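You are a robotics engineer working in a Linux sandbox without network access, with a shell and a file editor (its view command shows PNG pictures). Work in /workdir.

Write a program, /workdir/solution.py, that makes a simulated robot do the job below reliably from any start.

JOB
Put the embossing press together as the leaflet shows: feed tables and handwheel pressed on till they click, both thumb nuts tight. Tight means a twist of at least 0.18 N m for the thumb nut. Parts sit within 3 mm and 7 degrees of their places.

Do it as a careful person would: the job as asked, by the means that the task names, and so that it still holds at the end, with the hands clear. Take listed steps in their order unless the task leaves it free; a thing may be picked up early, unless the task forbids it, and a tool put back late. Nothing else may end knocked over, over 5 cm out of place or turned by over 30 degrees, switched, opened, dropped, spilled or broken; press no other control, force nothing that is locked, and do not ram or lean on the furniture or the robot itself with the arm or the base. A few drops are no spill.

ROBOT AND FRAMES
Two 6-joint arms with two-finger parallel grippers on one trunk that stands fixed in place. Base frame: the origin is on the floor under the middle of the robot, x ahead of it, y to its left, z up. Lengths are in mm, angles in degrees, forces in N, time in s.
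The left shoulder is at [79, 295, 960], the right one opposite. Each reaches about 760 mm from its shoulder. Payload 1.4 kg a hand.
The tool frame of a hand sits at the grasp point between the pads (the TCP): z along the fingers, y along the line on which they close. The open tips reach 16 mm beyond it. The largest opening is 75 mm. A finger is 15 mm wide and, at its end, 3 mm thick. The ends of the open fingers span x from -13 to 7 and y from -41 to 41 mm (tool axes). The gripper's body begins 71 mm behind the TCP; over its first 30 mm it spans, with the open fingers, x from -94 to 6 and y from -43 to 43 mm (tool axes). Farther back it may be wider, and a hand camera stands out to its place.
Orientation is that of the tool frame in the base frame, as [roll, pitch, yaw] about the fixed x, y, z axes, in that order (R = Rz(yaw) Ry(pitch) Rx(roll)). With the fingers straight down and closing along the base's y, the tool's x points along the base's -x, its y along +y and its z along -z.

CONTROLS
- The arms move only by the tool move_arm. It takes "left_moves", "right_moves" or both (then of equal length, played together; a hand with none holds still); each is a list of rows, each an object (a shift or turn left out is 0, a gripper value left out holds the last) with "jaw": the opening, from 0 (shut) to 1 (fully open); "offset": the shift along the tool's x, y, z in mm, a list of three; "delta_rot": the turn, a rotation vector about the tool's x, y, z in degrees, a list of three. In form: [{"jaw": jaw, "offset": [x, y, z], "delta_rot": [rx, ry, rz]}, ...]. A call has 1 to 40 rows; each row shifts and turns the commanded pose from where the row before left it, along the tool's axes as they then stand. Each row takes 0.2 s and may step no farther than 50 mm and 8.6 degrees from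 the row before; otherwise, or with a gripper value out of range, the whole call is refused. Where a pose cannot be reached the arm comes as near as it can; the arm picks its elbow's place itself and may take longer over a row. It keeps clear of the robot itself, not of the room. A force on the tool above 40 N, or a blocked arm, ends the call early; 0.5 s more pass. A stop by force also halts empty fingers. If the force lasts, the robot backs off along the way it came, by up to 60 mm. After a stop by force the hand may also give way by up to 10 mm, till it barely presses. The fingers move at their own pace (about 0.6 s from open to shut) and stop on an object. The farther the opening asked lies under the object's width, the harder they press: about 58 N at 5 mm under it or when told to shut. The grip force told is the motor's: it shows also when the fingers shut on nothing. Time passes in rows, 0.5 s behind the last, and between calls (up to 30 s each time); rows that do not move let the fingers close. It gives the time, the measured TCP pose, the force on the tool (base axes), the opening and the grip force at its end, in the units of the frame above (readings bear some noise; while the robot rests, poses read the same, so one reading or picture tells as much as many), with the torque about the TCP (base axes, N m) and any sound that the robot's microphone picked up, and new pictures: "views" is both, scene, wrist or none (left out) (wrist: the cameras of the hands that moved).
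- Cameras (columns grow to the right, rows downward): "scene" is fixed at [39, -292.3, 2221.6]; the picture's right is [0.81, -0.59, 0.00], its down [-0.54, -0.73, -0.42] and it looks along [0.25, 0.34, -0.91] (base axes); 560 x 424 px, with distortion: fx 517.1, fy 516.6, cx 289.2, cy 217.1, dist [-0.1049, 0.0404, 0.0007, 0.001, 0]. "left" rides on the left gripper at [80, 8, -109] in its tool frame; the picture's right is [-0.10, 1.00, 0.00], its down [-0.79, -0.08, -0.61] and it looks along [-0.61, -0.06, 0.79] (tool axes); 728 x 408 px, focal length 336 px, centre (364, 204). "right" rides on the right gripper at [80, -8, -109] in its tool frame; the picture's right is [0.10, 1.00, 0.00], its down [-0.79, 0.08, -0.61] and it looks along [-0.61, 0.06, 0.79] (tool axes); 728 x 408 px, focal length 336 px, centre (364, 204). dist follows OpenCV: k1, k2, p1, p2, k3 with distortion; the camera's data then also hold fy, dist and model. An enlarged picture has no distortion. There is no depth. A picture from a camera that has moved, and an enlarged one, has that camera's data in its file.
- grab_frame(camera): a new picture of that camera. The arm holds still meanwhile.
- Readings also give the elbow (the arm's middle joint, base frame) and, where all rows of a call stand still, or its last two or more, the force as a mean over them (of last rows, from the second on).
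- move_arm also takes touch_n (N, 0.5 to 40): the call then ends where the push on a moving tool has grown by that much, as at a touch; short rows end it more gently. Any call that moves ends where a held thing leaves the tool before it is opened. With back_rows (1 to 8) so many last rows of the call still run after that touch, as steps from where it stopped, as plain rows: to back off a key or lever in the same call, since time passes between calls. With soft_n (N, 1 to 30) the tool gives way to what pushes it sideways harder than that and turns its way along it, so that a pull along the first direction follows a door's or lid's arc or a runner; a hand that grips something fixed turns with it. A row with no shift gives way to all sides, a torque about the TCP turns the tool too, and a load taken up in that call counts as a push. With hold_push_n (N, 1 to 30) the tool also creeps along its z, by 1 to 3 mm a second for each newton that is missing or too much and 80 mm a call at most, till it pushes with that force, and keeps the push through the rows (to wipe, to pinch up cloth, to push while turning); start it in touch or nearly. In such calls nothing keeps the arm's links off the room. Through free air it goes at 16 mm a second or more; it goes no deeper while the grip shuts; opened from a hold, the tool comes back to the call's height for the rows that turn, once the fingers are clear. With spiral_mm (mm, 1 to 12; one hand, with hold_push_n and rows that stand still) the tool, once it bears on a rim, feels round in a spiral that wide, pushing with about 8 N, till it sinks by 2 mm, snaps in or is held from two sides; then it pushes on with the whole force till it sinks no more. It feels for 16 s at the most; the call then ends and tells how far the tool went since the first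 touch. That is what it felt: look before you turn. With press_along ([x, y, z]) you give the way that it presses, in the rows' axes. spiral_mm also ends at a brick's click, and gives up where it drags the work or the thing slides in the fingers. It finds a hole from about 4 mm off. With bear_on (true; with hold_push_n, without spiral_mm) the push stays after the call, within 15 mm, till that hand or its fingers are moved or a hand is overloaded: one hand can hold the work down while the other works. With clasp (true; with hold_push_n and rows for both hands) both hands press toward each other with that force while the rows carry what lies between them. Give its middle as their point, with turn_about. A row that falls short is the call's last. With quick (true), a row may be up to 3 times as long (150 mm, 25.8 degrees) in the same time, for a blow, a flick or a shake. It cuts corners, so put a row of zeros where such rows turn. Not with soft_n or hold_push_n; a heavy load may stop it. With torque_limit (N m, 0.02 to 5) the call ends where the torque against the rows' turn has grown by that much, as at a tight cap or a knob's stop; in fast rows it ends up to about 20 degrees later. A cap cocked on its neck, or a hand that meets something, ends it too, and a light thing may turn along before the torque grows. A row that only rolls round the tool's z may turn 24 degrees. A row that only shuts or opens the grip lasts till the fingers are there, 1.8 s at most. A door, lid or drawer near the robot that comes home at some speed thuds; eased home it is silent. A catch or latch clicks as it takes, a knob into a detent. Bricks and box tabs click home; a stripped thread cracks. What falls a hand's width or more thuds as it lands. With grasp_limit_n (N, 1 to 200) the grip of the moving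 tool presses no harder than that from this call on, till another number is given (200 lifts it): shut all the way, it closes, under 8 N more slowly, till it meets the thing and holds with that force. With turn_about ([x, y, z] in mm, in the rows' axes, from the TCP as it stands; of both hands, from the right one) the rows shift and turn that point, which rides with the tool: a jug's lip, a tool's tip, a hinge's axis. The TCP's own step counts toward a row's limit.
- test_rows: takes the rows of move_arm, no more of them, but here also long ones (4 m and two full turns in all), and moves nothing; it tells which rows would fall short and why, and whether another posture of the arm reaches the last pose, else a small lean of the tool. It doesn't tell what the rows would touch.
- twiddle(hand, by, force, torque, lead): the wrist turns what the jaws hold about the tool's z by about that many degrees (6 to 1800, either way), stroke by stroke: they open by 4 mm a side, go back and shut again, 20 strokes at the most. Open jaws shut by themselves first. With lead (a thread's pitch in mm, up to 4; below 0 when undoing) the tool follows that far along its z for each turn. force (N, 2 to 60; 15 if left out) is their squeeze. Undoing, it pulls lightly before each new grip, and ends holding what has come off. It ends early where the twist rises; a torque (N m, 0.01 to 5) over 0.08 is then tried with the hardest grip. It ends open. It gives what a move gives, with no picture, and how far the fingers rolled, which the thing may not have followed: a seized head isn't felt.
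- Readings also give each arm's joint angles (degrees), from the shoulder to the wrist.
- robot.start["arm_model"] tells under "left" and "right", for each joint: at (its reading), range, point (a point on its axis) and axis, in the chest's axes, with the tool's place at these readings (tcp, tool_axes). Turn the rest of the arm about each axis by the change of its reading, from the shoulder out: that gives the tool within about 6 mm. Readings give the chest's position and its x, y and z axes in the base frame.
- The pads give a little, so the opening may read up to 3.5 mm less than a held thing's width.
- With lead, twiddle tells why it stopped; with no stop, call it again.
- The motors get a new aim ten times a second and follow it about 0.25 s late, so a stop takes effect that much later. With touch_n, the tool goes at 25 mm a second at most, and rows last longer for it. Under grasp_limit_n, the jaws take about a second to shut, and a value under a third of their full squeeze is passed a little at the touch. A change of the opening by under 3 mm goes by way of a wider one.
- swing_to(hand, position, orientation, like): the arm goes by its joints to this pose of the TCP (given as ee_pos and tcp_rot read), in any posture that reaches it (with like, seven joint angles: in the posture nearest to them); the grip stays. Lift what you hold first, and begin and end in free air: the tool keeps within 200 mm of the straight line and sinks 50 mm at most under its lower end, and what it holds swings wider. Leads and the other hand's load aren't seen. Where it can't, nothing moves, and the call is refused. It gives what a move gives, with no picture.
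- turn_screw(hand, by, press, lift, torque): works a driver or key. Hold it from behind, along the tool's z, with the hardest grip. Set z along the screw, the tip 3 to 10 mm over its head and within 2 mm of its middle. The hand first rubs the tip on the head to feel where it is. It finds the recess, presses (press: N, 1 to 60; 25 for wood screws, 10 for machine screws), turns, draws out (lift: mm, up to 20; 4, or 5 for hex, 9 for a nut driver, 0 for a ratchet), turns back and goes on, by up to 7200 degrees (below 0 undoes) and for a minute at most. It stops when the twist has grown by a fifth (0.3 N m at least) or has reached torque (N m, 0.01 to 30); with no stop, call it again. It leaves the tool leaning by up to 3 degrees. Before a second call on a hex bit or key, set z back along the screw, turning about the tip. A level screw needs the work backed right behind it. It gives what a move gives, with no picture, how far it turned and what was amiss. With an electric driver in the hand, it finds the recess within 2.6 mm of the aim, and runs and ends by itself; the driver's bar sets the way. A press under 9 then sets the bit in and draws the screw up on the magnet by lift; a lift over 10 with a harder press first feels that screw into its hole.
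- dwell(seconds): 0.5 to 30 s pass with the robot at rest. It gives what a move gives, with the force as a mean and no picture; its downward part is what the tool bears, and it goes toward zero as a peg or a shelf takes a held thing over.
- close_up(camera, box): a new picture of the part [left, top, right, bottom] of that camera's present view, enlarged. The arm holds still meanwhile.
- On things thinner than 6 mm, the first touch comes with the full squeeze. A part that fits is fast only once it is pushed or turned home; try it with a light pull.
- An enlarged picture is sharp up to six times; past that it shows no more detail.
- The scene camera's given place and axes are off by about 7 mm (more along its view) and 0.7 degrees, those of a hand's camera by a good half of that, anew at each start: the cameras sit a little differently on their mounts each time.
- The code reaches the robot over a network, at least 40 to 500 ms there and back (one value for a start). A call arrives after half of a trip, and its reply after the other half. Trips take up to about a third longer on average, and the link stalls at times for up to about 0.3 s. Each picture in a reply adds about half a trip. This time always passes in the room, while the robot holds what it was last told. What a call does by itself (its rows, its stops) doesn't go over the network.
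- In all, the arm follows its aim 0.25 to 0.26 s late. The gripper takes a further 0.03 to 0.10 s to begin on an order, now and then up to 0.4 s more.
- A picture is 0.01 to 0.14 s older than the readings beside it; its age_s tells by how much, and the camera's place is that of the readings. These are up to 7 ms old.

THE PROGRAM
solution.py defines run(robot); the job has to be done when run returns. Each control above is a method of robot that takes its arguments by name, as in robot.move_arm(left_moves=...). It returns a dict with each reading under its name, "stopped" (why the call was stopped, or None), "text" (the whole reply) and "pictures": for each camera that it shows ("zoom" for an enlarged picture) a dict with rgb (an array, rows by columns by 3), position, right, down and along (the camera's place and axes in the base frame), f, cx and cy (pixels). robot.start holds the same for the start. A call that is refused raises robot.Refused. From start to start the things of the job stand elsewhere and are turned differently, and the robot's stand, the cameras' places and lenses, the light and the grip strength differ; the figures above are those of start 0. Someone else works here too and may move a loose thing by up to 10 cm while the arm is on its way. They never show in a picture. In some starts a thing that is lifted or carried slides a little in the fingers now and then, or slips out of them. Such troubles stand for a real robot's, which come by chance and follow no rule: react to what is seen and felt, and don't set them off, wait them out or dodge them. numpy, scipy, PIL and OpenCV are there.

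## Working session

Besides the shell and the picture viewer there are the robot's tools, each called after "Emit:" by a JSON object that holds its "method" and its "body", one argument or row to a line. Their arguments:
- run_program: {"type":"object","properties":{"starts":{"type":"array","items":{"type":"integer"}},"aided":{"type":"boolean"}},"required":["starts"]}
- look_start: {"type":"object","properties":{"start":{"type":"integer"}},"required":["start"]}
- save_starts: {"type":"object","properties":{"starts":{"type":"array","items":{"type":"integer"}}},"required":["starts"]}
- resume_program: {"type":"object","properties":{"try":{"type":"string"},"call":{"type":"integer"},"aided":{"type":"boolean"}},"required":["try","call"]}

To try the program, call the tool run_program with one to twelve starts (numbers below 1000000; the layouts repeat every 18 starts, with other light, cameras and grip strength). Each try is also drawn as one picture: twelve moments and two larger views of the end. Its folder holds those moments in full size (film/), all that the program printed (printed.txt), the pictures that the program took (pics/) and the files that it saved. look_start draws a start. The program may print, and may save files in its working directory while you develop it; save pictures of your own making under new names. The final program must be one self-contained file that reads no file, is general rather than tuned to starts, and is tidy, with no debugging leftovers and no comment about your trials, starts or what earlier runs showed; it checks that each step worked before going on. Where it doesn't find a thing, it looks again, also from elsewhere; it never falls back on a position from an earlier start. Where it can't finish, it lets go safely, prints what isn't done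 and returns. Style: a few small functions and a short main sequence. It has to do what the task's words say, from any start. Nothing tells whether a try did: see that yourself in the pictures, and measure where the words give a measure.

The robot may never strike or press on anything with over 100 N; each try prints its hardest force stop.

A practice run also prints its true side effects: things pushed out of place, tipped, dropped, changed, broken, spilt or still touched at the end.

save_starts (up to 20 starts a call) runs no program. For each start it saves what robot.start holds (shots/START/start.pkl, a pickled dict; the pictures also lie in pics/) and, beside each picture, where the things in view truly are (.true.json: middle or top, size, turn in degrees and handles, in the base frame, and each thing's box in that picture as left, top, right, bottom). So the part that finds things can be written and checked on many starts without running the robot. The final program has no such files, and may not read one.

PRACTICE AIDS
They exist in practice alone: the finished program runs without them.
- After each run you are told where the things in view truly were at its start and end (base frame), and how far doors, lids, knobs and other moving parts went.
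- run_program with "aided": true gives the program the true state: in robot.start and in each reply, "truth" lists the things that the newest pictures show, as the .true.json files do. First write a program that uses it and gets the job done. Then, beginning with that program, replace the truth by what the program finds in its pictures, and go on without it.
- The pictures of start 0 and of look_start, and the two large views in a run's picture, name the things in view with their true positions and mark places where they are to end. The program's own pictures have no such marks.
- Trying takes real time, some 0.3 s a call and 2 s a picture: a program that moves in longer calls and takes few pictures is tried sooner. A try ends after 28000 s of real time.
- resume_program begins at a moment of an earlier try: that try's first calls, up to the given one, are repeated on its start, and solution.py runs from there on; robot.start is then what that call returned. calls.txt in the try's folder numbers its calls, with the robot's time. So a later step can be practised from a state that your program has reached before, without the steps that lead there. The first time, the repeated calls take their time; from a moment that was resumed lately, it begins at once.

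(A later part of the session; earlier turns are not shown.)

```bash
cd /workdir; wc src/*; cat src/10_geometry.py src/20_vision.py src/30_search.py
```

```text
  220  1326  9857 src/10_geometry.py
  136   953  7009 src/20_vision.py
  206  1354 10188 src/30_search.py
  251  1607 13165 src/40_hand.py
  163  1202  8039 src/50_plan.py
  191  1280 10242 src/60_scene.py
  257  1792 13645 src/70_handling.py
  327  1654 14178 src/80_fitting.py
  124   446  4329 src/90_main.py
 1875 11614 90652 total
"""Puts the embossing press together.

Every part is a union of convex solids. The solids serve twice: their edges are
fitted to the hand cameras' pictures, and they keep planned hand poses clear.
Poses are 4x4 matrices in the base frame, in mm; angles are in degrees.
"""
from contextlib import suppress
from dataclasses import dataclass
from functools import lru_cache
from itertools import islice, product
from typing import Callable

import cv2
import numpy as np
from scipy.optimize import least_squares
from scipy.spatial import ConvexHull
from scipy.spatial.transform import Rotation


# ---------------------------------------------------------------- poses and solids

def pose(p=(0, 0, 0), R=np.eye(3)):
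    T = np.eye(4)
    T[:3, :3], T[:3, 3] = R, p
    return T


def shift(x=0, y=0, z=0):
    return pose((x, y, z))


def spin(vector):
    """The rotation by a vector in radians, as a pose."""
    return pose(R=cv2.Rodrigues(np.asarray(vector, float))[0])


def turn(axis, degrees):
    return spin(np.eye(3)["xyz".index(axis)] * np.radians(degrees))


def inv(T):
    return pose(-T[:3, :3].T @ T[:3, 3], T[:3, :3].T)


def apply(T, points):
    return np.asarray(points, float) @ T[:3, :3].T + T[:3, 3]


def gap(A, B):
    """The shift and the turn (radians) that lead from pose B to pose A, in base axes."""
    return np.r_[A[:3, 3] - B[:3, 3], Rotation.from_matrix(A[:3, :3] @ B[:3, :3].T).as_rotvec()]


def nudge(T, step):
    return pose(T[:3, 3] + step[:3], spin(step[3:])[:3, :3] @ T[:3, :3])


def moved(T, by):
    return pose(by) @ T


def unit(v):
    return v / (np.linalg.norm(v, axis=-1, keepdims=True) + 1e-12)


def heading(T):
    return np.degrees(np.arctan2(T[1, 0], T[0, 0]))


def apart(A, B):
    """The distance and the angle between two poses."""
    way = gap(A, B)
    return np.linalg.norm(way[:3]), np.degrees(np.linalg.norm(way[3:]))


def box(x0, x1, y0, y1, z0, z1):
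    return np.array(list(product((x0, x1), (y0, y1), (z0, z1))), float)


def ring(radius, z, x=0, y=0, sides=28):
    a = np.arange(sides) * 2 * np.pi / sides
    return np.c_[x + radius * np.cos(a), y + radius * np.sin(a), np.full(sides, float(z))]


def rod(radius, z0, z1, x=0, y=0, sides=28):
    return np.vstack([ring(radius, z, x, y, sides) for z in (z0, z1)])


def along_x(points):
    return points[:, [2, 0, 1]]


def prism(x0, x1, outline):
    return np.array([(x, y, z) for x in (x0, x1) for y, z in outline], float)


def paired(solids):
    return solids + [s * [-1, -1, 1] for s in solids]


class Shape:
    """Convex solids and lines drawn on them, with sample points along all their edges."""

    def __init__(self, solids, lines=(), spacing=1.5):
        self.solids, self.lines, self.planes, edges = solids, lines, [], []
        self.corners = np.vstack([*solids, *(points for points, _ in lines)])
        self.middle, self.half = (self.corners.min(0) + self.corners.max(0)) / 2, np.ptp(self.corners, axis=0) / 2
        self.radius = np.linalg.norm(self.half)
        for corners in solids:
            hull = ConvexHull(corners)
            normals = hull.equations[:, :3]
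            self.planes.append(np.unique(hull.equations.round(5) + 0.0, axis=0))
            edges += [(*corners[np.delete(hull.simplices[f], k)], normals[f], normals[g])
                      for (f, k), g in np.ndenumerate(hull.neighbors)
                      if g > f and normals[f] @ normals[g] < 0.9999]
        edges += [(points[i - 1], points[i], normal, normal) for points, normal in lines
                  for i in range(len(points) == 2, len(points))]
        samples = [(a + (b - a) * (k + 0.5) / n, unit(b - a), left, right) for a, b, left, right in edges
                   for n in [max(1, round(np.linalg.norm(b - a) / spacing))] for k in range(n)]
        P, D, A, B = np.array(samples, float).transpose(1, 0, 2)
        cos = (A * B).sum(1, keepdims=True)
        over_a = self.depth(P + 0.05 * A - 0.15 * unit(B - cos * A)) > 0
        over_b = self.depth(P + 0.05 * B - 0.15 * unit(A - cos * B)) > 0
        beyond = self.depth(P + 0.1 * (A + B)) > 0
        real = ~(over_a | over_b | beyond) | ((over_a != over_b) & beyond)
        self.points, self.runs, self.faces = P[real], D[real], (A[real], B[real])
        self.round = ((cos > 0.86) & (cos < 0.9999))[real, 0]

    def depth(self, points):
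        """How deep the points lie inside; below zero outside."""
        inside = [-(points @ q[:, :3].T + q[:, 3]).max(-1) for q in self.planes]
        return np.max(inside + [np.full(points.shape[:-1], -1e3)], axis=0)

    def hides(self, eye, points, grown=-0.12):
        hidden = np.zeros(len(points), bool)
        for q in self.planes:
            rate = (points - eye) @ q[:, :3].T + 1e-12
            t = (grown - q[:, :3] @ eye - q[:, 3]) / rate
            hidden |= np.where(rate < 0, t, 0).max(1) < np.where(rate > 0, t, 1).min(1).clip(max=1)
        return hidden

    def edges_from(self, eye, outline_only=False):
        """The indices of the edge samples that show from a point."""
        a, b = (((eye - self.points) * normal).sum(1) > 0 for normal in self.faces)
        facing = np.flatnonzero(np.where(self.round | outline_only, a != b, a | b))
        return facing[~self.hides(eye, self.points[facing])]


def joined(pieces):
    """One shape from several (shape, pose)."""
    return Shape([apply(T, corners) for shape, T in pieces for corners in shape.solids],
                 [(apply(T, points), T[:3, :3] @ normal) for shape, T in pieces for points, normal in shape.lines], spacing=2)


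def clearance(shape, T, obstacles, enough=12):
    """The smallest distance from a shape to any of the (shape, pose) obstacles, up to `enough`."""
    for other, U in obstacles:
        if np.linalg.norm(apply(T, shape.middle) - apply(U, other.middle)) < shape.radius + other.radius + enough:
            for a, b, relative in ((shape, other, inv(U) @ T), (other, shape, inv(T) @ U)):
                points = apply(relative, a.points)
                points = points[(np.abs(points - b.middle) < b.half + max(enough, 0)).all(1)]
                enough = min(enough, -b.depth(points).max(initial=-enough))
    return enough


# ---------------------------------------------------------------- the kit and the gripper
# The frame's origin is under the middle of its base; x runs along the rollers, z up.

def frame_shape():
    half = [box(44.1, 56, -21.5, 21.5, 12, 25.2),
            np.vstack([rod(3, 77.2, 94, 50, 13.5, 16), ring(1.6, 96, 50, 13.5, 16)])]
    for s in (1, -1):
        half += [prism(44.1, 56, [(s * 5.5, 25.2), (s * 21.5, 25.2), (s * 21.5, 77.2), (s * 7.5, 77.2), (s * 5.5, 75.2)]),
                 prism(44.1, 56, [(s * 21.5, 12), (s * 30, 12), (s * 21.5, 34)]),
                 box(s * 29.7, s * 32.5, 13.6, 60.6, 12, 16.5),
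                 box(-29.7, 29.7, 37.1 + s * 20.7, 37.1 + s * 23.5, 12, 16.5)]
    return Shape([box(-62, 62, -66, 66, 0.7, 12)] + paired(half), spacing=2)


ROLLER = [along_x(rod(14.25, -36.1, 36.1)), along_x(rod(8, -43, 43))]
SHAPES = {
    "frame": frame_shape(),
    "table": Shape([box(-29, 29, -20, 20, -15.2, 15.2)]),
    "steel": Shape(ROLLER + [along_x(rod(5, -62, 63)), along_x(rod(7.9, 63, 66)),
                             along_x(np.vstack([rod(4, 66, 76.4), ring(2.8, 77.9)]))]),
    "brass": Shape(ROLLER + [along_x(rod(5, -62, 62))]),
    "block": Shape([box(-6.9, 6.9, -4.6, 4.6, -9.15, 9.15)] + paired([box(6.9, 10.4, -9.65, 9.65, -5.5, 5.5)]), spacing=1),
    "bridge": Shape([box(-64, 64, -21.9, 21.9, 0, 7.9)] + paired([box(45.5, 54.5, -4.3, 4.3, -11.6, 0)]),
                    [(ring(3.5, 7.9, 50 * s, 13.5 * s, 16), (0, 0, 1)) for s in (1, -1)]),
    "nut": Shape([apply(turn("z", 15), rod(14.1, -5.85, 5.85, sides=12)), rod(6.9, -10, -5.85)],
                 [(ring(3.4, 5.85, sides=12), (0, 0, 1)), (ring(3.4, -10, sides=12), (0, 0, -1))], spacing=1),
    "wheel": Shape([along_x(apply(turn("z", 11.25), np.vstack([rod(23.85, -8.6, 6.6, sides=16), ring(23.5, 8.6, sides=16)])))],
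                   [(along_x(ring(4.3, -8.6)), (-1, 0, 0)), (along_x(ring(9, 9.3)), (1, 0, 0))]),
    "board": Shape([box(-110, 110, -285, 285, -6, 0)], spacing=5),
    "bench": Shape([box(-900, 900, -900, 900, -200, -6)], spacing=900),
    "berth": Shape([box(-68, 68, -72, 72, 0, 46), box(-68, 68, -28, 28, 46, 102), box(68, 84, -12, 12, 18, 42)],
                   spacing=5),      # the press with room to spare
    "rest": Shape([rod(38, 0, 14, sides=12)], spacing=6),
    "leaflet": Shape([np.array([(24, 309, -6), (-133, 699, -6), *((x, y, z) for x, y in ((203, 381), (46, 771)) for z in (-6, 260))])],
                     spacing=15),
    "trunk": Shape([box(0, 166, -700, 700, 785, 864), rod(72, 860, 1100, 60, 300, 12), rod(72, 860, 1100, 60, -300, 12)], spacing=15),
}

FINGER_LINES = [[(7, 1.95, 13), (7.4, 5.15, -6)], [(7.4, 5.9, -12), (7.4, 16, -36)],
                [(-15.7, 0.6, 9), (-37.6, 0.6, -25)], [(6, 0.6, 15), (6, 2.6, 15)]]
FINGER_SECTIONS = [(15, -4, 2.5), (-9, -26, 5.7), (-35, -62, 15.5), (-46, -94, 20.5), (-60, -94, 21)]  # z, back, thickness


def on_both_fingers(points, opening):
    return [(np.array(points, float) + [0, opening / 2, 0]) * [1, s, 1] for s in (1, -1)]


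@lru_cache(None)
def gripper_shape(*openings, whole=False):
    """The room that the fingers take at these openings, and their body; the whole hand also has the camera and the wrist."""
    sections = [list(product((7.3, back), (0, thick), (z,))) for z, back, thick in FINGER_SECTIONS]
    fingers = [np.vstack(places) for a, b in zip(sections, sections[1:])
               for places in zip(*(on_both_fingers(a + b, opening) for opening in openings))]
    rest = [box(0, 104, -24, 24, -135, -100), box(-82, -6, -38, 38, -240, -100)] if whole else []
    return Shape(fingers + [box(-94, 0, -43, 43, -100, -54)] + rest, spacing=4)


# ---------------------------------------------------------------- fitting shapes to pictures

class View:
    """A hand camera's picture. `eye` is the camera's pose; `screens` are (shape, pose) that hide things."""

    def __init__(self, picture, eye, screens=()):
        self.rgb, self.f, self.eye, self.screens = picture["rgb"], picture["f"], eye, list(screens)
        self.centre = np.array([picture["cx"], picture["cy"]]) - 0.5
        self.size = np.array(self.rgb.shape[1::-1])
        self.image = np.log(cv2.GaussianBlur(self.rgb.astype(np.float32), (0, 0), 0.7) + 25)
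        self.cache = {}

    def pixels(self, points):
        local = apply(inv(self.eye), points)
        return self.f * local[..., :2] / np.maximum(local[..., 2:], 1) + self.centre

    def ray(self, pixel):
        return unit(self.eye[:3, :3] @ np.r_[(pixel - self.centre) / self.f, 1])

    def shows(self, points, screens=()):
        u = self.pixels(points)
        free = (u > 3).all(1) & (u < self.size - 4).all(1)
        for shape, T in [*self.screens, *screens]:
            if free.any():
                free[free] = ~shape.hides(apply(inv(T), self.eye[:3, 3]), apply(inv(T), points[free]), 0.5)
        return free

    def edges(self, shape, T, screens=(), outline_only=False):
        """The visible edge samples: their indices, pixels and normals in the picture."""
        k = shape.edges_from(apply(inv(T), self.eye[:3, 3]), outline_only)
        k = k[self.shows(apply(T, shape.points[k]), screens)]
        u = self.pixels(apply(T, shape.points[k]))
        run = unit(self.pixels(apply(T, shape.points[k] + 0.1 * shape.runs[k])) - u)
        return k, u, run[:, ::-1] * [-1, 1]

    def steps(self, u, normals, reach):
        """Where the colour steps along each normal, and by how much."""
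        r = np.arange(-reach - 2, reach + 3)
        profile = 0
        for aside in (-1.5, 0, 1.5):
            grid = ((u + aside * normals[:, ::-1] * [1, -1])[:, None] + r[:, None] * normals[:, None]).astype(np.float32)
            profile = profile + cv2.remap(self.image, grid, None, cv2.INTER_LINEAR, borderMode=cv2.BORDER_REPLICATE) / 3
        slope = np.linalg.norm(profile[:, 2:] - profile[:, :-2], axis=2)
        a, b, c = slope[:, :-2], slope[:, 1:-1], slope[:, 2:]
        peak = (b > a) & (b >= c)
        return r[2:-2] + peak * 0.5 * (a - c) / np.minimum(a - 2 * b + c, -1e-9), peak * b


PAD = 160   # pixels round the edge maps


@dataclass
class Fit:
    T: np.ndarray
    score: float = 0.0
    weight: np.ndarray = None   # how firmly the picture fixes the pose
    count: int = 0              # of the edge samples in view


def best(fits):
    return max(fits, key=lambda found: found.score)


def direction(normals, bins):
    return np.round(np.arctan2(normals[:, 1], normals[:, 0]) / np.pi * bins).astype(int) % bins


def fit(view, shape, T, doubt=(20, 20, 20, 10, 10, 10), axes=np.eye(3), screens=(), ranges=(6, 3.5, 2, 1.2),
        contrast=0.12, outline_only=False, expected=None):
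    """Pull a shape's edges onto the picture's. `doubt` is the spread of the expected pose along and about `axes`."""
    expected = T if expected is None else expected
    both = np.kron(np.eye(2), axes)
    prior = both @ np.diag(12 / np.r_[doubt[:3], np.radians(doubt[3:])] ** 2) @ both.T
    R, eye = view.eye[:3, :3], view.eye[:3, 3]
    for spread in ranges:
        k, start, normals = view.edges(shape, T, screens, outline_only)
        if len(k) < 12:
            return Fit(T)
        at, strength = view.steps(start, normals, int(2.5 * spread) + 1)
        strength = strength ** 2 / (strength ** 2 + contrast ** 2)
        for _ in range(5):
            points = apply(T, shape.points[k])
            off = at - ((view.pixels(points) - start) * normals).sum(1)[:, None]
            pull = strength * np.exp(-0.5 * (off / spread) ** 2)
            chosen = np.arange(len(k)), pull.argmax(1)
            local = (points - eye) @ R
            rate = (np.c_[normals, -(normals * local[:, :2]).sum(1) / local[:, 2]] * view.f / local[:, 2:]) @ R.T
            J = np.c_[rate, np.cross(points - T[:3, 3], rate)]
            weighted = J.T * pull[chosen] / spread ** 2
            T = nudge(T, np.linalg.solve(weighted @ J + prior, weighted @ off[chosen] + prior @ gap(expected, T)))
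    return Fit(T, pull[chosen].mean(), weighted @ J, len(k))


def edge_maps(view, bins=8):
    """For each direction of a normal, how much of an edge lies near each pixel."""
    if "edges" not in view.cache:
        gx, gy = (cv2.Sobel(view.image, -1, k, 1 - k) / 4 for k in (1, 0))
        maps = []
        for a in np.arange(bins) * np.pi / bins:
            across, along = (np.linalg.norm(gx * np.cos(b) + gy * np.sin(b), axis=2) for b in (a, a + np.pi / 2))
            m = np.maximum(across - 1.5 * along, 0).astype(np.float32) ** 2
            maps.append(cv2.GaussianBlur(cv2.dilate(m / (m + 0.15 ** 2), np.ones((3, 3))), (0, 0), 1.5))
        view.cache["edges"] = np.pad(maps, ((0, 0), (PAD, PAD), (PAD, PAD)))
    return view.cache["edges"]


def slide(view, shape, T, reach, screens=()):
    """Shift a shape across the picture, by up to `reach` mm, to where its edges match best."""
    eye, centre = view.eye[:3, 3], apply(T, shape.middle)
    maps, reach = edge_maps(view), min(int(reach * view.f / np.linalg.norm(centre - eye)), PAD)
    _, u, normals = view.edges(shape, T, screens)
    every = len(u) // 250 + 1
    votes = np.zeros((2 * reach + 1,) * 2, np.float32)
    for (x, y), b in zip(u[::every].round().astype(int) + PAD, direction(normals[::every], len(maps))):
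        votes += maps[b, y - reach:y + reach + 1, x - reach:x + reach + 1]
    y, x = np.unravel_index(votes.argmax(), votes.shape)
    swing = spin(np.cross(unit(centre - eye), view.ray(view.pixels(centre) + [x - reach, y - reach])))
    return Fit(pose(eye) @ swing @ pose(-eye) @ T, votes.max() / max(len(u[::every]), 12))


def refit(view, shape, T):
    """Fit a shape again from nearer, farther and tipped, lest it has caught on the wrong edges."""
    ray, right = unit(T[:3, 3] - view.eye[:3, 3]), view.eye[:3, 0]
    starts = [nudge(T, np.r_[ray * depth, right * np.radians(tip)]) for depth, tip in product((0, -12, 12), (0, -4, 4))]
    return best(fit(view, shape, slide(view, shape, start, 10).T, (12, 12, 12, 5, 5, 5)) for start in starts)


def locate(view, shape, T, reach, screens=(), doubt=None):
    """Find a shape that lies within `reach` mm of its expected pose; far searches also try it rolled and nearer or farther."""
    doubt = doubt or ((6, 6, 6, 2.5, 2.5, 3) if reach > 8 else (6, 6, 6, 1.2, 1.2, 2))
    ray = unit(apply(T, shape.middle) - view.eye[:3, 3])
    tries = product((0, -5, 5), (0, -4, 4)) if reach > 8 else [(0, 0)]
    slid = [slide(view, shape, nudge(T, np.r_[ray * depth, ray * np.radians(roll)]), reach, screens) for depth, roll in tries]
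    return best(fit(view, shape, start.T, doubt, screens=screens) for start in sorted(slid, key=lambda found: -found.score)[:3])


# ---------------------------------------------------------------- searching pictures

BOARD_HEIGHT = 766
LEVEL = np.eye(4)
SURE = 0.45     # the score from which a fit near the expected pose counts
CELL = 2.5      # mm, of the map of the table
MAP = np.stack(np.meshgrid(np.arange(150, 750, CELL), np.arange(-550, 550, CELL), BOARD_HEIGHT, indexing="ij"), -1)[:, :, 0]


def silhouette(view, things):
    """The pixels that these (shape, pose) cover."""
    mask = np.zeros(view.rgb.shape[:2], np.uint8)
    for shape, T in things:
        for corners in shape.solids:
            cv2.fillConvexPoly(mask, cv2.convexHull(view.pixels(apply(T, corners)).clip(-9999, 9999).astype(np.int32)), 1)
    return mask


def from_above(view, known=()):
    """The picture's colours on the map, and where on the map neither the hand nor a known thing is in the way."""
    free, u = cv2.erode(1 - silhouette(view, [*view.screens, *known]), np.ones((7, 7))), view.pixels(MAP).astype(np.float32)
    return cv2.remap(view.image, u, None, cv2.INTER_LINEAR), cv2.remap(free, u, None, cv2.INTER_NEAREST) > 0


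def blur(mask, mm):
    return cv2.GaussianBlur(mask.astype(np.float32), (0, 0), mm / CELL)


def peak(heat):
    return MAP[np.unravel_index(heat.argmax(), heat.shape)]


def on_board(points, board, margin=0):
    return (np.abs(apply(inv(board), points)[..., :2]) < SHAPES["board"].half[:2] + margin).all(-1)


def spot_board(view):
    """The dark rectangle on the bright table."""
    colours, free = from_above(view)
    if free.mean() < 0.1:
        return Fit(np.eye(4))
    light = colours.mean(2) - np.percentile(colours.mean(2)[free], 90)
    grey = free & (np.ptp(colours - np.median(colours[free], axis=0), axis=2) < 0.22)
    dark = (grey & (light < -0.4) & (light > -1.3)) * 1.0 - (grey & (light > -0.3))
    fits = []
    for yaw in (-8, 0, 8):
        T = pose(MAP.mean((0, 1))) @ turn("z", yaw)
        pattern = 2.0 * on_board(MAP, T) - on_board(MAP, T, 40)
        heat = cv2.filter2D(dark, -1, pattern, borderType=cv2.BORDER_CONSTANT)
        fits.append(fit_board(view, pose(peak(heat)) @ turn("z", yaw)))
    return max(fits, key=lambda f: f.score)


def fit_board(view, T):
    return fit(view, SHAPES["board"], T, (40, 40, 30, 5, 5, 5), ranges=(20, 14, 9, 6, 4, 2.5, 1.5), contrast=0.5, outline_only=True)


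def board_colour(view, board):
    colours, free = from_above(view)
    bare = free & on_board(MAP, board, -8)
    return np.median(colours[bare] if bare.any() else view.image.reshape(-1, 3), axis=0)


def tinted(tint, colours, light):
    """Which colours have a tint. They count from the board's colour, and their light from that of the surroundings."""
    red, green, blue = np.moveaxis(colours, -1, 0)
    grey = np.ptp(colours, axis=-1) < 0.25
    return {"teal": np.minimum(green, blue) - red > 0.25,
            "purple": (red - green > 0.1) & (blue - green > 0.12),
            "yellow": (red - blue > 0.45) & (green - blue > 0.25),
            "black": grey & (light < -0.3),
            "pale": grey & (light > 0.2)}[tint]


def blobs(view, name, board, known, count):
    """The places near the board where most of a kind's colour lies together."""
    look, (colours, free) = LOOKS[name], from_above(view, known)
    inside, light = on_board(MAP, board), colours.mean(2) * free
    for area in (inside & free, ~inside & free):
        light[area] -= np.median(light[area]) if area.any() else 0
    light -= (cv2.medianBlur((128 + 80 * light).clip(0, 255).astype(np.uint8), 41) - 128.0) / 80
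    if look.tint == "pale":     # on the white table, shaded faces show it
        light = np.where(inside | (light < -0.7), light, 1.7 * abs(light))
    near = on_board(MAP, board, 190) & (np.linalg.norm(MAP - view.eye[:3, 3], axis=2) < 400 + 3 * look.size)
    mask = tinted(look.tint, colours - board_colour(view, board), light) & free & near
    mask = cv2.morphologyEx(mask.astype(np.uint8), cv2.MORPH_OPEN, np.ones((3, 3) if look.size > 30 else (2, 2)))
    heat = (blur(mask, look.size / 3) - blur(mask, look.size)) * (0.6 + 0.4 * blur(on_board(MAP, board, 70), 30))
    for _ in range(count):
        if heat.max() < 0.1:
            return
        place, eye = peak(heat), view.eye[:3, 3]
        heat[np.linalg.norm(MAP - place, axis=2) < max(look.size, 30)] = 0
        yield place + (eye - place) * look.middle / (eye - place)[2]


def lying(shape, R, floor):
    """The pose of a shape that is turned so and touches the floor, over the origin."""
    return shift(z=floor - apply(R, shape.corners)[:, 2].min()) @ R


def floor_gap(shape, T, board):
    """How far a shape hangs over the board or the table; below zero it is sunk in."""
    corners = apply(T, shape.corners)
    return (corners[:, 2] - board[2, 3] + 6 * ~on_board(corners, board)).min()


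def raised_along_sight(view, T, by):
    sight = T[:3, 3] - view.eye[:3, 3]
    return moved(T, sight * by / sight[2])


def merit(view, shape, found, screens):
    """A fit's score, weighed by how clearly the colour steps across its outline, all round and where it is weakest."""
    _, u, normals = view.edges(shape, found.T, screens, outline_only=True)
    if len(u) < 12:
        return 0

    def step(image, pixels):
        sides = cv2.remap(image, np.float32([u + pixels * normals, u - pixels * normals]), None, cv2.INTER_NEAREST,
                          borderMode=cv2.BORDER_REPLICATE)
        return np.linalg.norm((1.0 * sides[0] - sides[1]).reshape(len(u), -1), axis=1)

    width = max(2.5, view.f / 260)
    outer = step(silhouette(view, [(shape, found.T)]), width) > 0
    contrast = np.minimum(step(view.image, width), step(view.image, 0.6 * width))[outer] ** 2
    support, bins = contrast / (contrast + 0.2 ** 2), direction(normals[outer], 4)
    parts = [support[bins == b].mean() for b in set(bins) if np.mean(bins == b) > 0.12]
    return found.score * (support.mean() + min(parts)) / 2 if parts else 0


def recognise(view, name, shape, place, board, known):
    """The best fit of a shape near a place, of all the ways in which it can lie."""
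    eye, look, slid = view.eye[:3, 3], LOOKS[name], []
    floor = board[2, 3] - (0 if on_board(place, board, 15) else 6)
    for rest, period in look.rests:
        for yaw in np.arange(0, period, 10 if shape.radius > 60 else 15):
            T = lying(shape, turn("z", yaw) @ rest, floor)
            middle = apply(T, shape.middle)
            T = moved(T, place + (eye - place) * (middle - place)[2] / (eye - place)[2] - middle)
            slid.append(slide(view, shape, T, look.size / 2, known))
    fits = [fit(view, shape, start.T, (12, 12, 12, 9, 9, 9), screens=known, ranges=(9, 6, 3.5, 2, 1.2))
            for start in sorted(slid, key=lambda found: -found.score)[:12]]
    return max(fits, key=lambda found: merit(view, shape, found, known))


def belief(view, name, found, known, grey):
    """From 1 up, a fit is as clear as a good one of its kind, mostly in sight and filled with its kind's colour."""
    shape, look = SHAPES[name], LOOKS[name]
    colours = view.image[silhouette(view, [(shape, found.T)]) > silhouette(view, view.screens)] - grey
    if not found.count or not len(colours):
        return 0
    seen = found.count / len(shape.edges_from(apply(inv(found.T), view.eye[:3, 3])))
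    share = tinted(look.tint, colours, colours.mean(1)).mean()
    return merit(view, shape, found, known) / look.clear * min(1, seen / 0.9) * min(1, share / look.share)


def lettering(view, frame):
    """Evidence that the maker's name is on the side of the frame that the leaflet shows in front."""
    evidence, spots = 0, np.array(list(product(np.arange(-55, 55, 0.7), [66], (5, 6, 7, 8))))
    for side in (-1, 1):
        face = apply(frame, spots * [1, side, 1])
        facing, shown = unit(view.eye[:3, 3] - face.mean(0)) @ frame[:3, 1] * side, view.shows(face)
        if facing > 0.2 and shown.mean() > 0.8:
            red, green, _ = cv2.remap(view.image, view.pixels(face[shown]).astype(np.float32)[None], None, cv2.INTER_LINEAR)[0].T
            teal, out = green - red, abs(spots[shown, 0])
            lettered = np.mean(teal[out < 24] < 0.55 * np.median(teal[out > 33])) > 0.12
            evidence += facing * (-side if lettered else side)
    return evidence


def cap_outward(view, wheel):
    """The wheel's pose with its cap on the side that the picture shows it on, and how squarely a face is seen."""
    facing = unit(view.eye[:3, 3] - wheel[:3, 3]) @ wheel[:3, 0]
    face = apply(wheel, along_x(np.vstack([ring(r, 9 * np.sign(facing), sides=4 * r) for r in range(1, 19)])))
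    red, green, blue = cv2.remap(view.image, view.pixels(face).astype(np.float32)[None], None, cv2.INTER_LINEAR)[0].T
    purple, middle = red + blue - 2 * green, np.linalg.norm(face - face.mean(0), axis=1) < 12.5
    plain = np.mean(abs(purple[middle] - np.median(purple[~middle])) > 0.5 * np.median(purple[~middle]))
    return wheel @ turn("z", 180 * ((plain > 0.3) != (facing > 0))), abs(facing) * view.shows(face).mean()


@dataclass
class Look:
    """How a kind of thing looks when it lies about."""
    tint: str
    size: float
    middle: float           # the height of its middle over the board
    clear: float = 0.5      # the merit of a good fit
    share: float = 0.8      # of its pixels that have the tint
    rests: tuple = ()       # the ways it can lie, each with the turn after which it looks the same
    sure: float = SURE


LOOKS = {
    "frame": Look("teal", 110, 25, rests=[(LEVEL, 180)]),
    "bridge": Look("teal", 60, 15, 0.65, 0.8, [(LEVEL, 180)]),
    "wheel": Look("purple", 45, 24, 0.5, 0.9, [(LEVEL, 360)]),
    "nut": Look("purple", 28, 9, 0.42, 0.85, [(LEVEL, 30), (turn("x", 31), 360)]),
    "brass": Look("yellow", 45, 14, 0.4, 0.5, [(LEVEL, 180)]),
    "steel": Look("pale", 50, 14, 0.36, 0.35, [(LEVEL, 360)], sure=0.33),
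    "table": Look("pale", 50, 15, 0.48, 0.65, [(LEVEL, 180), (turn("x", 10), 360), (turn("y", 9), 360)]),
    "block": Look("black", 24, 9, 0.42, 0.45, [(LEVEL, 180), (turn("x", 30), 360), (turn("y", 40), 360), (turn("y", 90), 180),
                                               (turn("x", 90), 180)]),
    "rest": Look("yellow", 45, 10),
}
```

```bash
cd /workdir; cat src/40_hand.py src/50_plan.py
```

```text
# ---------------------------------------------------------------- the arms

UP = np.array([0, 0, 1.0])
DOWN = turn("y", 180)
LIMITS = np.array([(-140, 140), (-88, 118), (38, 175), (-88, 88), (-88, 88), (-118, 118)])  # a straighter elbow is unsteady
STRETCHED = np.where(LIMITS == 38, 28, LIMITS)      # where nothing else reaches
FRICTION = np.array([0.27, 0.85, 0.4, 0.45, 0.45, 0.42])   # degrees by which a moving joint trails its aim
STIFFNESS = np.array([80, 80, 80, 10, 10, 10]) * 1000      # N mm a radian
TRAVEL_HEIGHT = BOARD_HEIGHT + 150


class Trouble(Exception):
    """Something went wrong that a fresh try may mend."""


class Misfit(Trouble):
    """A part has to be taken out of the press again."""


class Lost(Trouble):
    """A part has to be looked for again."""

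    def __init__(self, part, reason):
        super().__init__(reason)
        self.part = part


def tool_pose(q, shoulder):
    """Forward kinematics. Joints: swivel, shoulder, elbow, wrist pitch, wrist tilt, roll."""
    return (pose(shoulder) @ turn("z", q[0]) @ shift(20) @ turn("y", q[1]) @ shift(z=264) @ turn("y", q[2])
            @ shift(-60, 0, 245) @ turn("y", q[3]) @ shift(z=74) @ turn("x", q[4]) @ turn("z", q[5]) @ shift(44, 0, 166.7))


def joints(T, shoulder):
    """Inverse kinematics for one pose or an array of them."""
    x, z = T[..., :3, 0], T[..., :3, 2]
    wrist = T[..., :3, 3] - 44 * x - 166.7 * z - shoulder
    swivel = np.arctan2(wrist[..., 1], wrist[..., 0])
    c, s = np.cos(swivel), np.sin(swivel)
    tilt = np.arcsin(np.clip(z[..., 0] * s - z[..., 1] * c, -1, 1))
    pitch = np.arctan2(z[..., 0] * c + z[..., 1] * s, z[..., 2]) % (2 * np.pi)
    out = np.hypot(wrist[..., 0], wrist[..., 1]) - 20 - 74 * np.sin(pitch)
    up = wrist[..., 2] - 74 * np.cos(pitch)
    forearm = np.hypot(60, 245)
    bend = np.arccos(np.clip((out ** 2 + up ** 2 - 264 ** 2 - forearm ** 2) / (2 * 264 * forearm), -1, 1))
    lift = np.arctan2(out, up) - np.arctan2(forearm * np.sin(bend), 264 + forearm * np.cos(bend))
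    elbow = bend + np.arctan2(60, 245)
    ahead = np.stack([c * np.cos(pitch), s * np.cos(pitch), -np.sin(pitch)], -1)
    roll = np.arctan2((np.cross(ahead, x) * z).sum(-1), (ahead * x).sum(-1))
    return np.degrees(np.stack([swivel, lift, elbow, pitch - lift - elbow, tilt, roll], -1))


def between(A, B, step, swing):
    """Poses on the straight way from A to B, at most `step` mm and `swing` degrees apart."""
    way = gap(B, A)
    count = int(max(np.linalg.norm(way[:3]) / step, np.degrees(np.linalg.norm(way[3:])) / swing) - 1e-6) + 1
    return [nudge(A, way * (k + 1) / count) for k in range(count)]


class Hand:
    """One arm. `read` and `aim` are the poses that its motors report and were told; `pose` is where it truly is."""

    def __init__(self, robot, side):
        self.robot, self.side, self.sign = robot, side, 1 if side == "left" else -1
        self.shoulder = np.array([60, 300 * self.sign, 960.0])
        self.bias, self.trim = np.zeros(6), np.zeros(6)     # by joint: of the readings, and of the commands
        self.held, self.parked = None, False
        self.heard, self.clicks = "", 0     # the sounds since it last took a part, and all the clicks that have held
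        self.note(robot.start)
        self.aim = self.read
        self.mount_camera(robot.start["pictures"][side])

    def note(self, reply):
        position, rotation, self.torque, self.width, self.squeeze = (
            reply[f"{self.side}_{key}"] for key in ("ee_pos", "tcp_rot", "torque", "grip_width", "grasp_force"))
        self.read = pose(position, Rotation.from_euler("xyz", rotation, degrees=True).as_matrix())
        return self.listen(reply)

    def listen(self, reply):
        sounds = "".join(line for line in reply["text"].splitlines() if line.startswith("heard"))
        self.heard += sounds
        self.clicks += sounds.count("snap") - sounds.count("pop")
        return reply

    def mount_camera(self, picture):
        """Find how the camera sits from where it sees the fingers."""
        axes = Rotation.from_matrix(np.c_[picture["right"], picture["down"], picture["along"]]).as_matrix()
        nominal = inv(self.read) @ pose(picture["position"], axes)
        lines = [(line, (1, 0, 0)) for points in FINGER_LINES for line in on_both_fingers(points, self.width)]
        view, fingers = View(picture, nominal), Shape([], lines, spacing=0.7)
        found = best(fit(view, fingers, shift(x, y), (4, 4, 4, 0.03, 0.03, 0.03), ranges=(8, 5, 3, 2, 1.2))
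                     for x, y in product((-4, 0, 4), repeat=2))
        self.mount = inv(found.T) @ nominal
        self.focal, self.half = picture["f"], np.array([picture["cx"], picture["cy"]])

    @property
    def q(self):
        return joints(self.read, self.shoulder)

    @property
    def pose(self):
        return tool_pose(self.q + self.bias, self.shoulder)

    def solve(self, T):
        """The joint readings at which the tool truly has a pose."""
        return joints(T, self.shoulder) - self.bias

    def reading_for(self, T):
        return tool_pose(self.solve(T), self.shoulder)

    def margin(self, T, limits=LIMITS):
        """How many degrees the joints have to spare at a pose; below zero it is out of reach."""
        q = self.solve(T)
        return np.minimum(q - limits[:, 0], limits[:, 1] - q).min(-1)

    def meets_trunk(self, T):
        return clearance(gripper_shape(75, whole=True), self.reading_for(T), [(SHAPES["trunk"], np.eye(4))], 3) < 3

    def leant(self, T, degrees):
        """The pose with its fingers leant away from the shoulder."""
        return nudge(T, np.r_[0, 0, 0, unit(np.cross(T[:3, 3] - self.shoulder, UP)) * np.radians(degrees)])

    def raised(self, T, height=TRAVEL_HEIGHT):
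        """The pose over T at a height, leant as far as the wrist needs."""
        options = np.array([self.leant(moved(T, UP * max(0, height - T[2, 3])), lean) for lean in range(0, 60, 3)])
        return options[self.margin(options).clip(max=3).argmax()]

    def column(self, T):
        """The way up from a pose to the height of travel."""
        return [self.raised(T, height) for height in np.arange(TRAVEL_HEIGHT, T[2, 3] + 8, -16)[::-1]]

    def viewpoint(self, target, yaw, distance):
        """A high pose from which the camera sees the target past the fingers."""
        options = []
        for lean, aside, scale in product(range(-10, 60, 10), (0, 20, -20, 45, -45), (1, 0.85, 1.15)):
            R = pose(R=self.leant(pose(target) @ turn("z", yaw + aside) @ DOWN, lean)[:3, :3])
            T = moved(R, target - apply(R @ self.mount, unit(np.array([0, -0.2, 1])) * distance * scale))
            if T[2, 3] >= TRAVEL_HEIGHT and self.margin(T) > 4:
                options.append(((lean / 25) ** 2 + (aside / 20) ** 2 + abs(scale - 1) / 0.15, T))
        return next((T for _, T in sorted(options, key=lambda option: option[0]) if not self.meets_trunk(T)), None)

    @property
    def empty(self):
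        return not self.held or self.width < min(KINDS[self.held.kind].widths.values()) - 6

    @property
    def clicked(self):
        return self.heard.rfind("snap") > self.heard.rfind("pop")

    def check(self, reply):
        if reply["stopped"] or (self.held and self.empty):
            raise Trouble(f"the {self.side} arm: {reply['stopped'] or 'the part has slipped out'}")

    def follow(self, aims=(), opening=None, rest=0, **options):
        """Command the tool through these aims."""
        aims = [*aims, *[aims[-1] if aims else self.aim] * rest]
        while aims:
            aims = [T for A, B in zip([self.aim, *aims], aims) for T in between(A, B, 45, 8.4)]
            chunk, aims = aims[:40], aims[40:]
            steps = [gap(inv(A) @ B, np.eye(4)) for A, B in zip([self.aim, *chunk], chunk)]
            rows = [{"offset": s[:3].round(3).tolist(), "delta_rot": np.degrees(s[3:]).round(4).tolist()} for s in steps]
            if opening is not None:
                rows[0]["jaw"] = float(np.clip(opening / 75, 0, 1))
            reply = self.note(self.robot.move_arm(**{f"{self.side}_moves": rows}, **options))
            self.aim = self.read if reply["stopped"] or "out of reach" in reply["text"] else chunk[-1]
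            self.check(reply)

    def jaws(self, opening, force=200):
        self.follow(opening=opening, rest=3, grasp_limit_n=force)

    def give(self, q, force=(0, 0, 0), torque=(0, 0, 0)):
        """How far the soft joints must be led for the tool to bear its load and push with a force (N) and a torque (N mm)."""
        T = tool_pose(q, self.shoulder)
        weight = UP * (KINDS[self.held.kind].weight if self.held else 0)
        lever = T[:3, :3] @ self.held.grip[:3, 3] if self.held else np.zeros(3)
        rates = np.array([gap(tool_pose(q + 0.01 * e, self.shoulder), T) for e in np.eye(6)]) / np.radians(0.01)
        return np.degrees(rates @ np.r_[weight + force, np.cross(lever, weight) + torque] / STIFFNESS)

    def glide(self, goals, step=3, swing=3, push=(0, 0, 0), **options):
        """Move through true poses, each joint led by its friction, its load and a push."""
        path = self.solve(np.array([T for A, B in zip([self.pose, *goals], goals) for T in between(A, B, step, swing)]))
        lead = joints(self.aim, self.shoulder) - self.q - self.trim - self.give(self.q)
        strained, lead = lead - lead.clip(-FRICTION, FRICTION), lead.clip(-FRICTION, FRICTION)
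        aims = []
        for k, change in enumerate(np.diff([self.q, *path], axis=0)):
            lead, share = (lead + 4 * change).clip(-FRICTION, FRICTION), min(1, (k + 1) / 2)
            effort = self.give(path[k], share * np.array(push)) + (1 - share) * strained
            aims.append(tool_pose(path[k] + self.trim + lead + effort, self.shoulder))
        self.follow(aims, **options)

    def land(self, T, tries=1, way=UP, up=7, side=3, tolerance=0.5):
        """Come to a pose exactly: always from the same side, and again with what was missed added."""
        top = moved(T, way * up + side * unit(np.cross(UP, T[:3, 3] - self.shoulder)))
        for _ in range(tries):
            far = apart(top, self.pose)[0] > 14
            self.glide(between(self.pose, top, 15 if far else 5, 5) + between(top, T, 2.5, 2), 16, 6)
            miss = gap(T, self.pose)
            if np.linalg.norm(miss[:3]) > 14:
                raise Trouble(f"the {self.side} hand is held up")
            self.trim += 0.5 * (self.solve(T) - self.q)
            along = miss[:3] @ way
            if np.abs(miss[:3] - way * along).max() < tolerance and abs(along) < 2 and apart(T, self.pose)[1] < 1:
                return

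    def rise(self):
        if self.pose[2, 3] < TRAVEL_HEIGHT - 15:
            self.glide(self.column(self.pose), 17, 8)

    def travel(self, T, opening=None):
        """Go by the joints to a high pose. The last, absolute command makes the aim certain again."""
        self.rise()
        a, b, self.parked = self.q + self.bias, joints(T, self.shoulder), False
        path = [self.raised(tool_pose(q, self.shoulder)) for q in np.linspace(a, b, int((abs(a - b) / [4, 4, 4, 6, 6, 7.5]).max()) + 2)[1:]]
        self.follow([self.reading_for(P) for P in path], opening)
        aim, self.trim = self.reading_for(T), np.zeros(6)
        with suppress(self.robot.Refused):
            reply = self.note(self.robot.swing_to(hand=self.side, position=aim[:3, 3].tolist(),
                                                  orientation=Rotation.from_matrix(aim[:3, :3]).as_euler("xyz", True).tolist()))
            self.aim = self.read if reply["stopped"] else aim
            self.check(reply)

    def descend(self, T, opening=None, **landing):
        """Travel to over a pose, unless the hand is there already, and come down to it."""
        column = self.column(T)[::-1] or [T]
        distance, degrees = apart(T, self.pose)
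        if opening or distance > 30 or degrees > 8:
            self.travel(column[0], opening)
            if column[2:]:
                self.glide(column[1:-1], 17, 8)
        self.land(T, **landing)

    def park(self):
        if not self.parked:
            self.travel(shift(230, 440 * self.sign, 980) @ turn("z", 30 * self.sign) @ DOWN)
            self.parked = True

    def look(self, points=None, border=25):
        """A picture, enlarged around these points if any are given."""
        eye = self.pose @ self.mount
        if points is None:
            picture = self.listen(self.robot.grab_frame(camera=self.side))["pictures"][self.side]
        else:
            local = apply(inv(eye), points)
            u = np.clip(self.focal * local[:, :2] / np.maximum(local[:, 2:], 1), -self.half, self.half)
            reach = self.half * np.clip(((np.ptp(u, axis=0) / 2 + border) / self.half).max(), 0.2, 0.98)
            centre = self.half + np.clip((u.min(0) + u.max(0)) / 2, reach - self.half, self.half - reach)
            area = np.r_[centre - reach, centre + reach].round().astype(int).tolist()
            picture = self.listen(self.robot.close_up(camera=self.side, box=area))["pictures"]["zoom"]
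        return View(picture, eye, [(gripper_shape(round(self.width)), self.pose)])


# ---------------------------------------------------------------- choosing grasps

@dataclass
class Kind:
    """How a kind of part is held and put in. Heights count from its seat, along the way in."""
    widths: dict        # by the yaw of the fingers' closing line, 0 for the part's y
    centres: list       # the points that the pads may close on
    shifts: tuple       # of the grasp, across the closing line
    stances: list       # turns that leave the part looking the same
    entry: float = 0    # where it first meets the press
    sunk: float = 0     # where it is surely in
    release: float = 0  # where the fingers let go
    weight: float = 0   # N
    slack: float = 7    # by how much the fingers open to let go
    roll: float = 0     # where the wrist had best stand at the seat, to turn it from there
    way: tuple = (0, 0, 1)
    comfort: float = 13         # the cost of a move from which it is better laid down and taken anew
    skews: tuple = (0,)         # by how much the closing fingers may have to swivel it
    twists: tuple = (LEVEL,)    # the turns with which it may be found in its seat
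    tilts: tuple = (-50, 50)    # of the grasps with which it hangs well and the camera sees it go in


HALF_TURNS = [np.eye(4), turn("z", 180)]
ROLLS = [turn("x", a) for a in (0, 12, -12, 24, -24)]
KINDS = {
    "frame": Kind({90: 11.9}, [(50, 0, 57), (-50, 0, 57)], (0,), [np.eye(4)], weight=15.8, slack=20, tilts=(-40, 40)),
    "table": Kind({0: 40, 90: 58}, [(0, 0, 2)], (0, 9, -9), HALF_TURNS, 4.5, 2, slack=12),
    "steel": Kind({0: 28}, [(0, 0, 2.5)], (0, -10, 10, 20), ROLLS, 54, 45, 22, 2.5, comfort=26),
    "block": Kind({90: 21, 0: 20}, [(0, 0, 2), (0, 0, 4.5)], (0,),
                  [a @ b for a in HALF_TURNS for b in (np.eye(4), turn("x", 180))], 42, 38.5, 6.5,
                  twists=[turn("y", a) for a in (0, 8, -8)]),
    "brass": Kind({0: 28}, [(0, 0, 0)], (0, -10, 10, 20), [a @ b for a in HALF_TURNS for b in ROLLS], 25, 16, -1, 2.3, comfort=26),
    "bridge": Kind({0: 43.8}, [(0, 0, 5)], (0,), HALF_TURNS, 19, 15, weight=1.2, skews=(0, 20, -20), tilts=(0, 40)),
    "nut": Kind({0: 27}, [(0, 0, 1), (0, 0, 3.5)], (0,), [turn("z", a) for a in range(0, 360, 30)], 10, 8.2, 4,
                slack=17, roll=-85, twists=[turn("z", a) for a in (0, 10, 20)], tilts=(-20, 10)),
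    "wheel": Kind({0: 47}, [(0, 0, 0)], (0,), [turn("x", a) for a in np.arange(0, 360, 22.5)], 12, 6, slack=14, way=(1, 0, 0)),
}
PAD_CENTRE = 9      # mm ahead of the TCP
TURNING_GRIP = turn("y", -15) @ DOWN @ shift(z=-11.3)    # on a nut; it puts the wrist right over the stud
HOVER = 42          # mm over a grasp, where the hand takes its last look


@dataclass(eq=False)
class Part:
    kind: str
    T: np.ndarray
    grip: np.ndarray = None     # its pose in the tool's axes while a hand holds it
    seat: np.ndarray = None     # its pose in the frame's axes once it is in
    laid: int = 0               # how often it has been laid down

    @property
    def shape(self):
        return SHAPES[self.kind]


@dataclass
class Grasp:
    T: np.ndarray       # the tool in the part's axes
    width: float
    tilt: float = 0
    skew: float = 0
    cost: float = 0

    @property
    def opening(self):
        return min(75, self.width + 14 + abs(self.skew) // 2)

    @property
    def take(self):
        """The tool in the part's axes before the fingers close."""
        return turn("z", self.skew) @ self.T


@dataclass
class Move:
    """Which hand takes a part how, from which pose to which."""
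    cost: float = np.inf
    hand: Hand = None
    part: Part = None
    grasp: Grasp = None
    start: np.ndarray = None
    goal: np.ndarray = None
    seat: np.ndarray = None     # the goal in the frame's axes, if it is a seat


@lru_cache(None)
def grasps(name):
    kind = KINDS[name]
    return [Grasp(pose(centre) @ turn("z", yaw + side) @ shift(-forward) @ turn("y", tilt) @ DOWN @ shift(z=-PAD_CENTRE),
                  width, tilt, skew, abs(forward) / 15 + abs(skew) / 4 + (centre[2] - kind.centres[0][2]) * 0.8)
            for (yaw, width), centre, side, forward, tilt, skew
            in product(kind.widths.items(), kind.centres, (0, 180), kind.shifts, range(-180, 180, 10), kind.skews)]


def working_grasps(name):
    low, high = KINDS[name].tilts
    return [grasp for grasp in grasps(name) if low <= grasp.tilt <= high and (name != "block" or grasp.width > 20)]


def stroke(hand, nut):
    """The longest run of tool poses, clockwise round a nut, that a hand reaches."""
    tools = np.array([nut @ turn("z", -yaw) @ TURNING_GRIP for yaw in np.arange(0, 720, 7.5)])
    runs = np.flatnonzero(np.diff(np.r_[False, hand.margin(tools) > 4, False])).reshape(-1, 2)
    return max((list(tools[first:last]) for first, last in runs), key=len, default=[])


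def strain(hand, tools, lifts, roll=0):
    """What it costs an arm to take each of these poses and to lift it; infinite where it can't."""
    poses = np.array([pose(lift) @ tools for lift in lifts])
    margin, least = (hand.margin(poses, limits).min(0) for limits in (LIMITS, STRETCHED))
    lean = np.degrees(np.arccos(-tools[..., 2, 2].clip(-1, 1)))
    cost = ((16 - margin).clip(min=0) / 8) ** 2 + (lean / 28) ** 2 + 3 * abs(tools[..., 2, 1])
    cost += ((hand.solve(tools)[..., 5] - roll) / (35 if roll else 150)) ** 2
    return np.where((least < 3) | (lean > 65), np.inf, cost)


def crowding(hand, poses, openings, obstacles):
    """What it costs a hand to pass these poses among the obstacles; infinite if it can't."""
    room = 7
    for T in poses:
        room = clearance(gripper_shape(*openings, whole=True), T, obstacles, room)
        if room < 0 or hand.meets_trunk(T):
            return np.inf
    return ((7 - room) / 2.5) ** 2 + 4 * max(0, 1.5 - room)


def roomiest(hand, tools, costs, limit, lifts, openings, obstacles):
    """Of these tool poses, the one that costs least with its crowding, if under the limit."""
    choice = np.inf, None
    for k in np.argsort(costs)[:12]:
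        if costs[k] < min(limit, choice[0]):
            poses = [moved(tools[k], lift) for lift in lifts]
            poses.append(hand.raised(poses[-1], poses[-1][2, 3] + 45))
            choice = min(choice, (costs[k] + crowding(hand, poses, openings, obstacles), k), key=lambda c: c[0])
    return choice


def plan_move(part, choices, goals, prices, lifts, obstacles, limit=np.inf, roll=0):
    """The cheapest way to take a part, by one of these grasps, to one of these goals. Each hand has its prices for the goals."""
    kind, goals, takeoff, options = KINDS[part.kind], np.reshape(goals, (-1, 4, 4)), [0 * UP, 18 * UP, HOVER * UP], []
    starts, tools = part.T @ np.array(kind.stances), np.array([grasp.T for grasp in choices])[:, None]
    for hand, price in prices.items() if len(goals) else ():
        picks = strain(hand, starts @ np.array([grasp.take for grasp in choices])[:, None], takeoff)
        usable = np.flatnonzero(picks.min(1) < limit)
        costs = strain(hand, goals @ tools[usable], lifts, roll) + price
        for twist in (-roll, -2 * roll) if roll else ():
            costs += 8 * (hand.margin(goals @ turn("z", -twist) @ tools[usable], STRETCHED) < 8)
        for k, there in zip(usable, costs):
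            options.append((choices[k].cost + picks[k].min() + there.min(), hand, choices[k], picks[k], there))
    move = Move()
    for least, hand, grasp, here, there in sorted(options, key=lambda option: option[0]):
        spare = min(limit, move.cost) - grasp.cost
        if least - grasp.cost >= spare:
            break
        b, goal = roomiest(hand, goals @ grasp.T, there, spare - here.min(), lifts,
                           (grasp.width, grasp.width + kind.slack), obstacles)
        if b < spare:
            a, start = roomiest(hand, starts @ grasp.take, here, spare - b, takeoff, (grasp.width, grasp.opening), obstacles)
            if a + b < spare:
                move = Move(grasp.cost + a + b, hand, part, grasp, starts[start], goals[goal])
    return move
```

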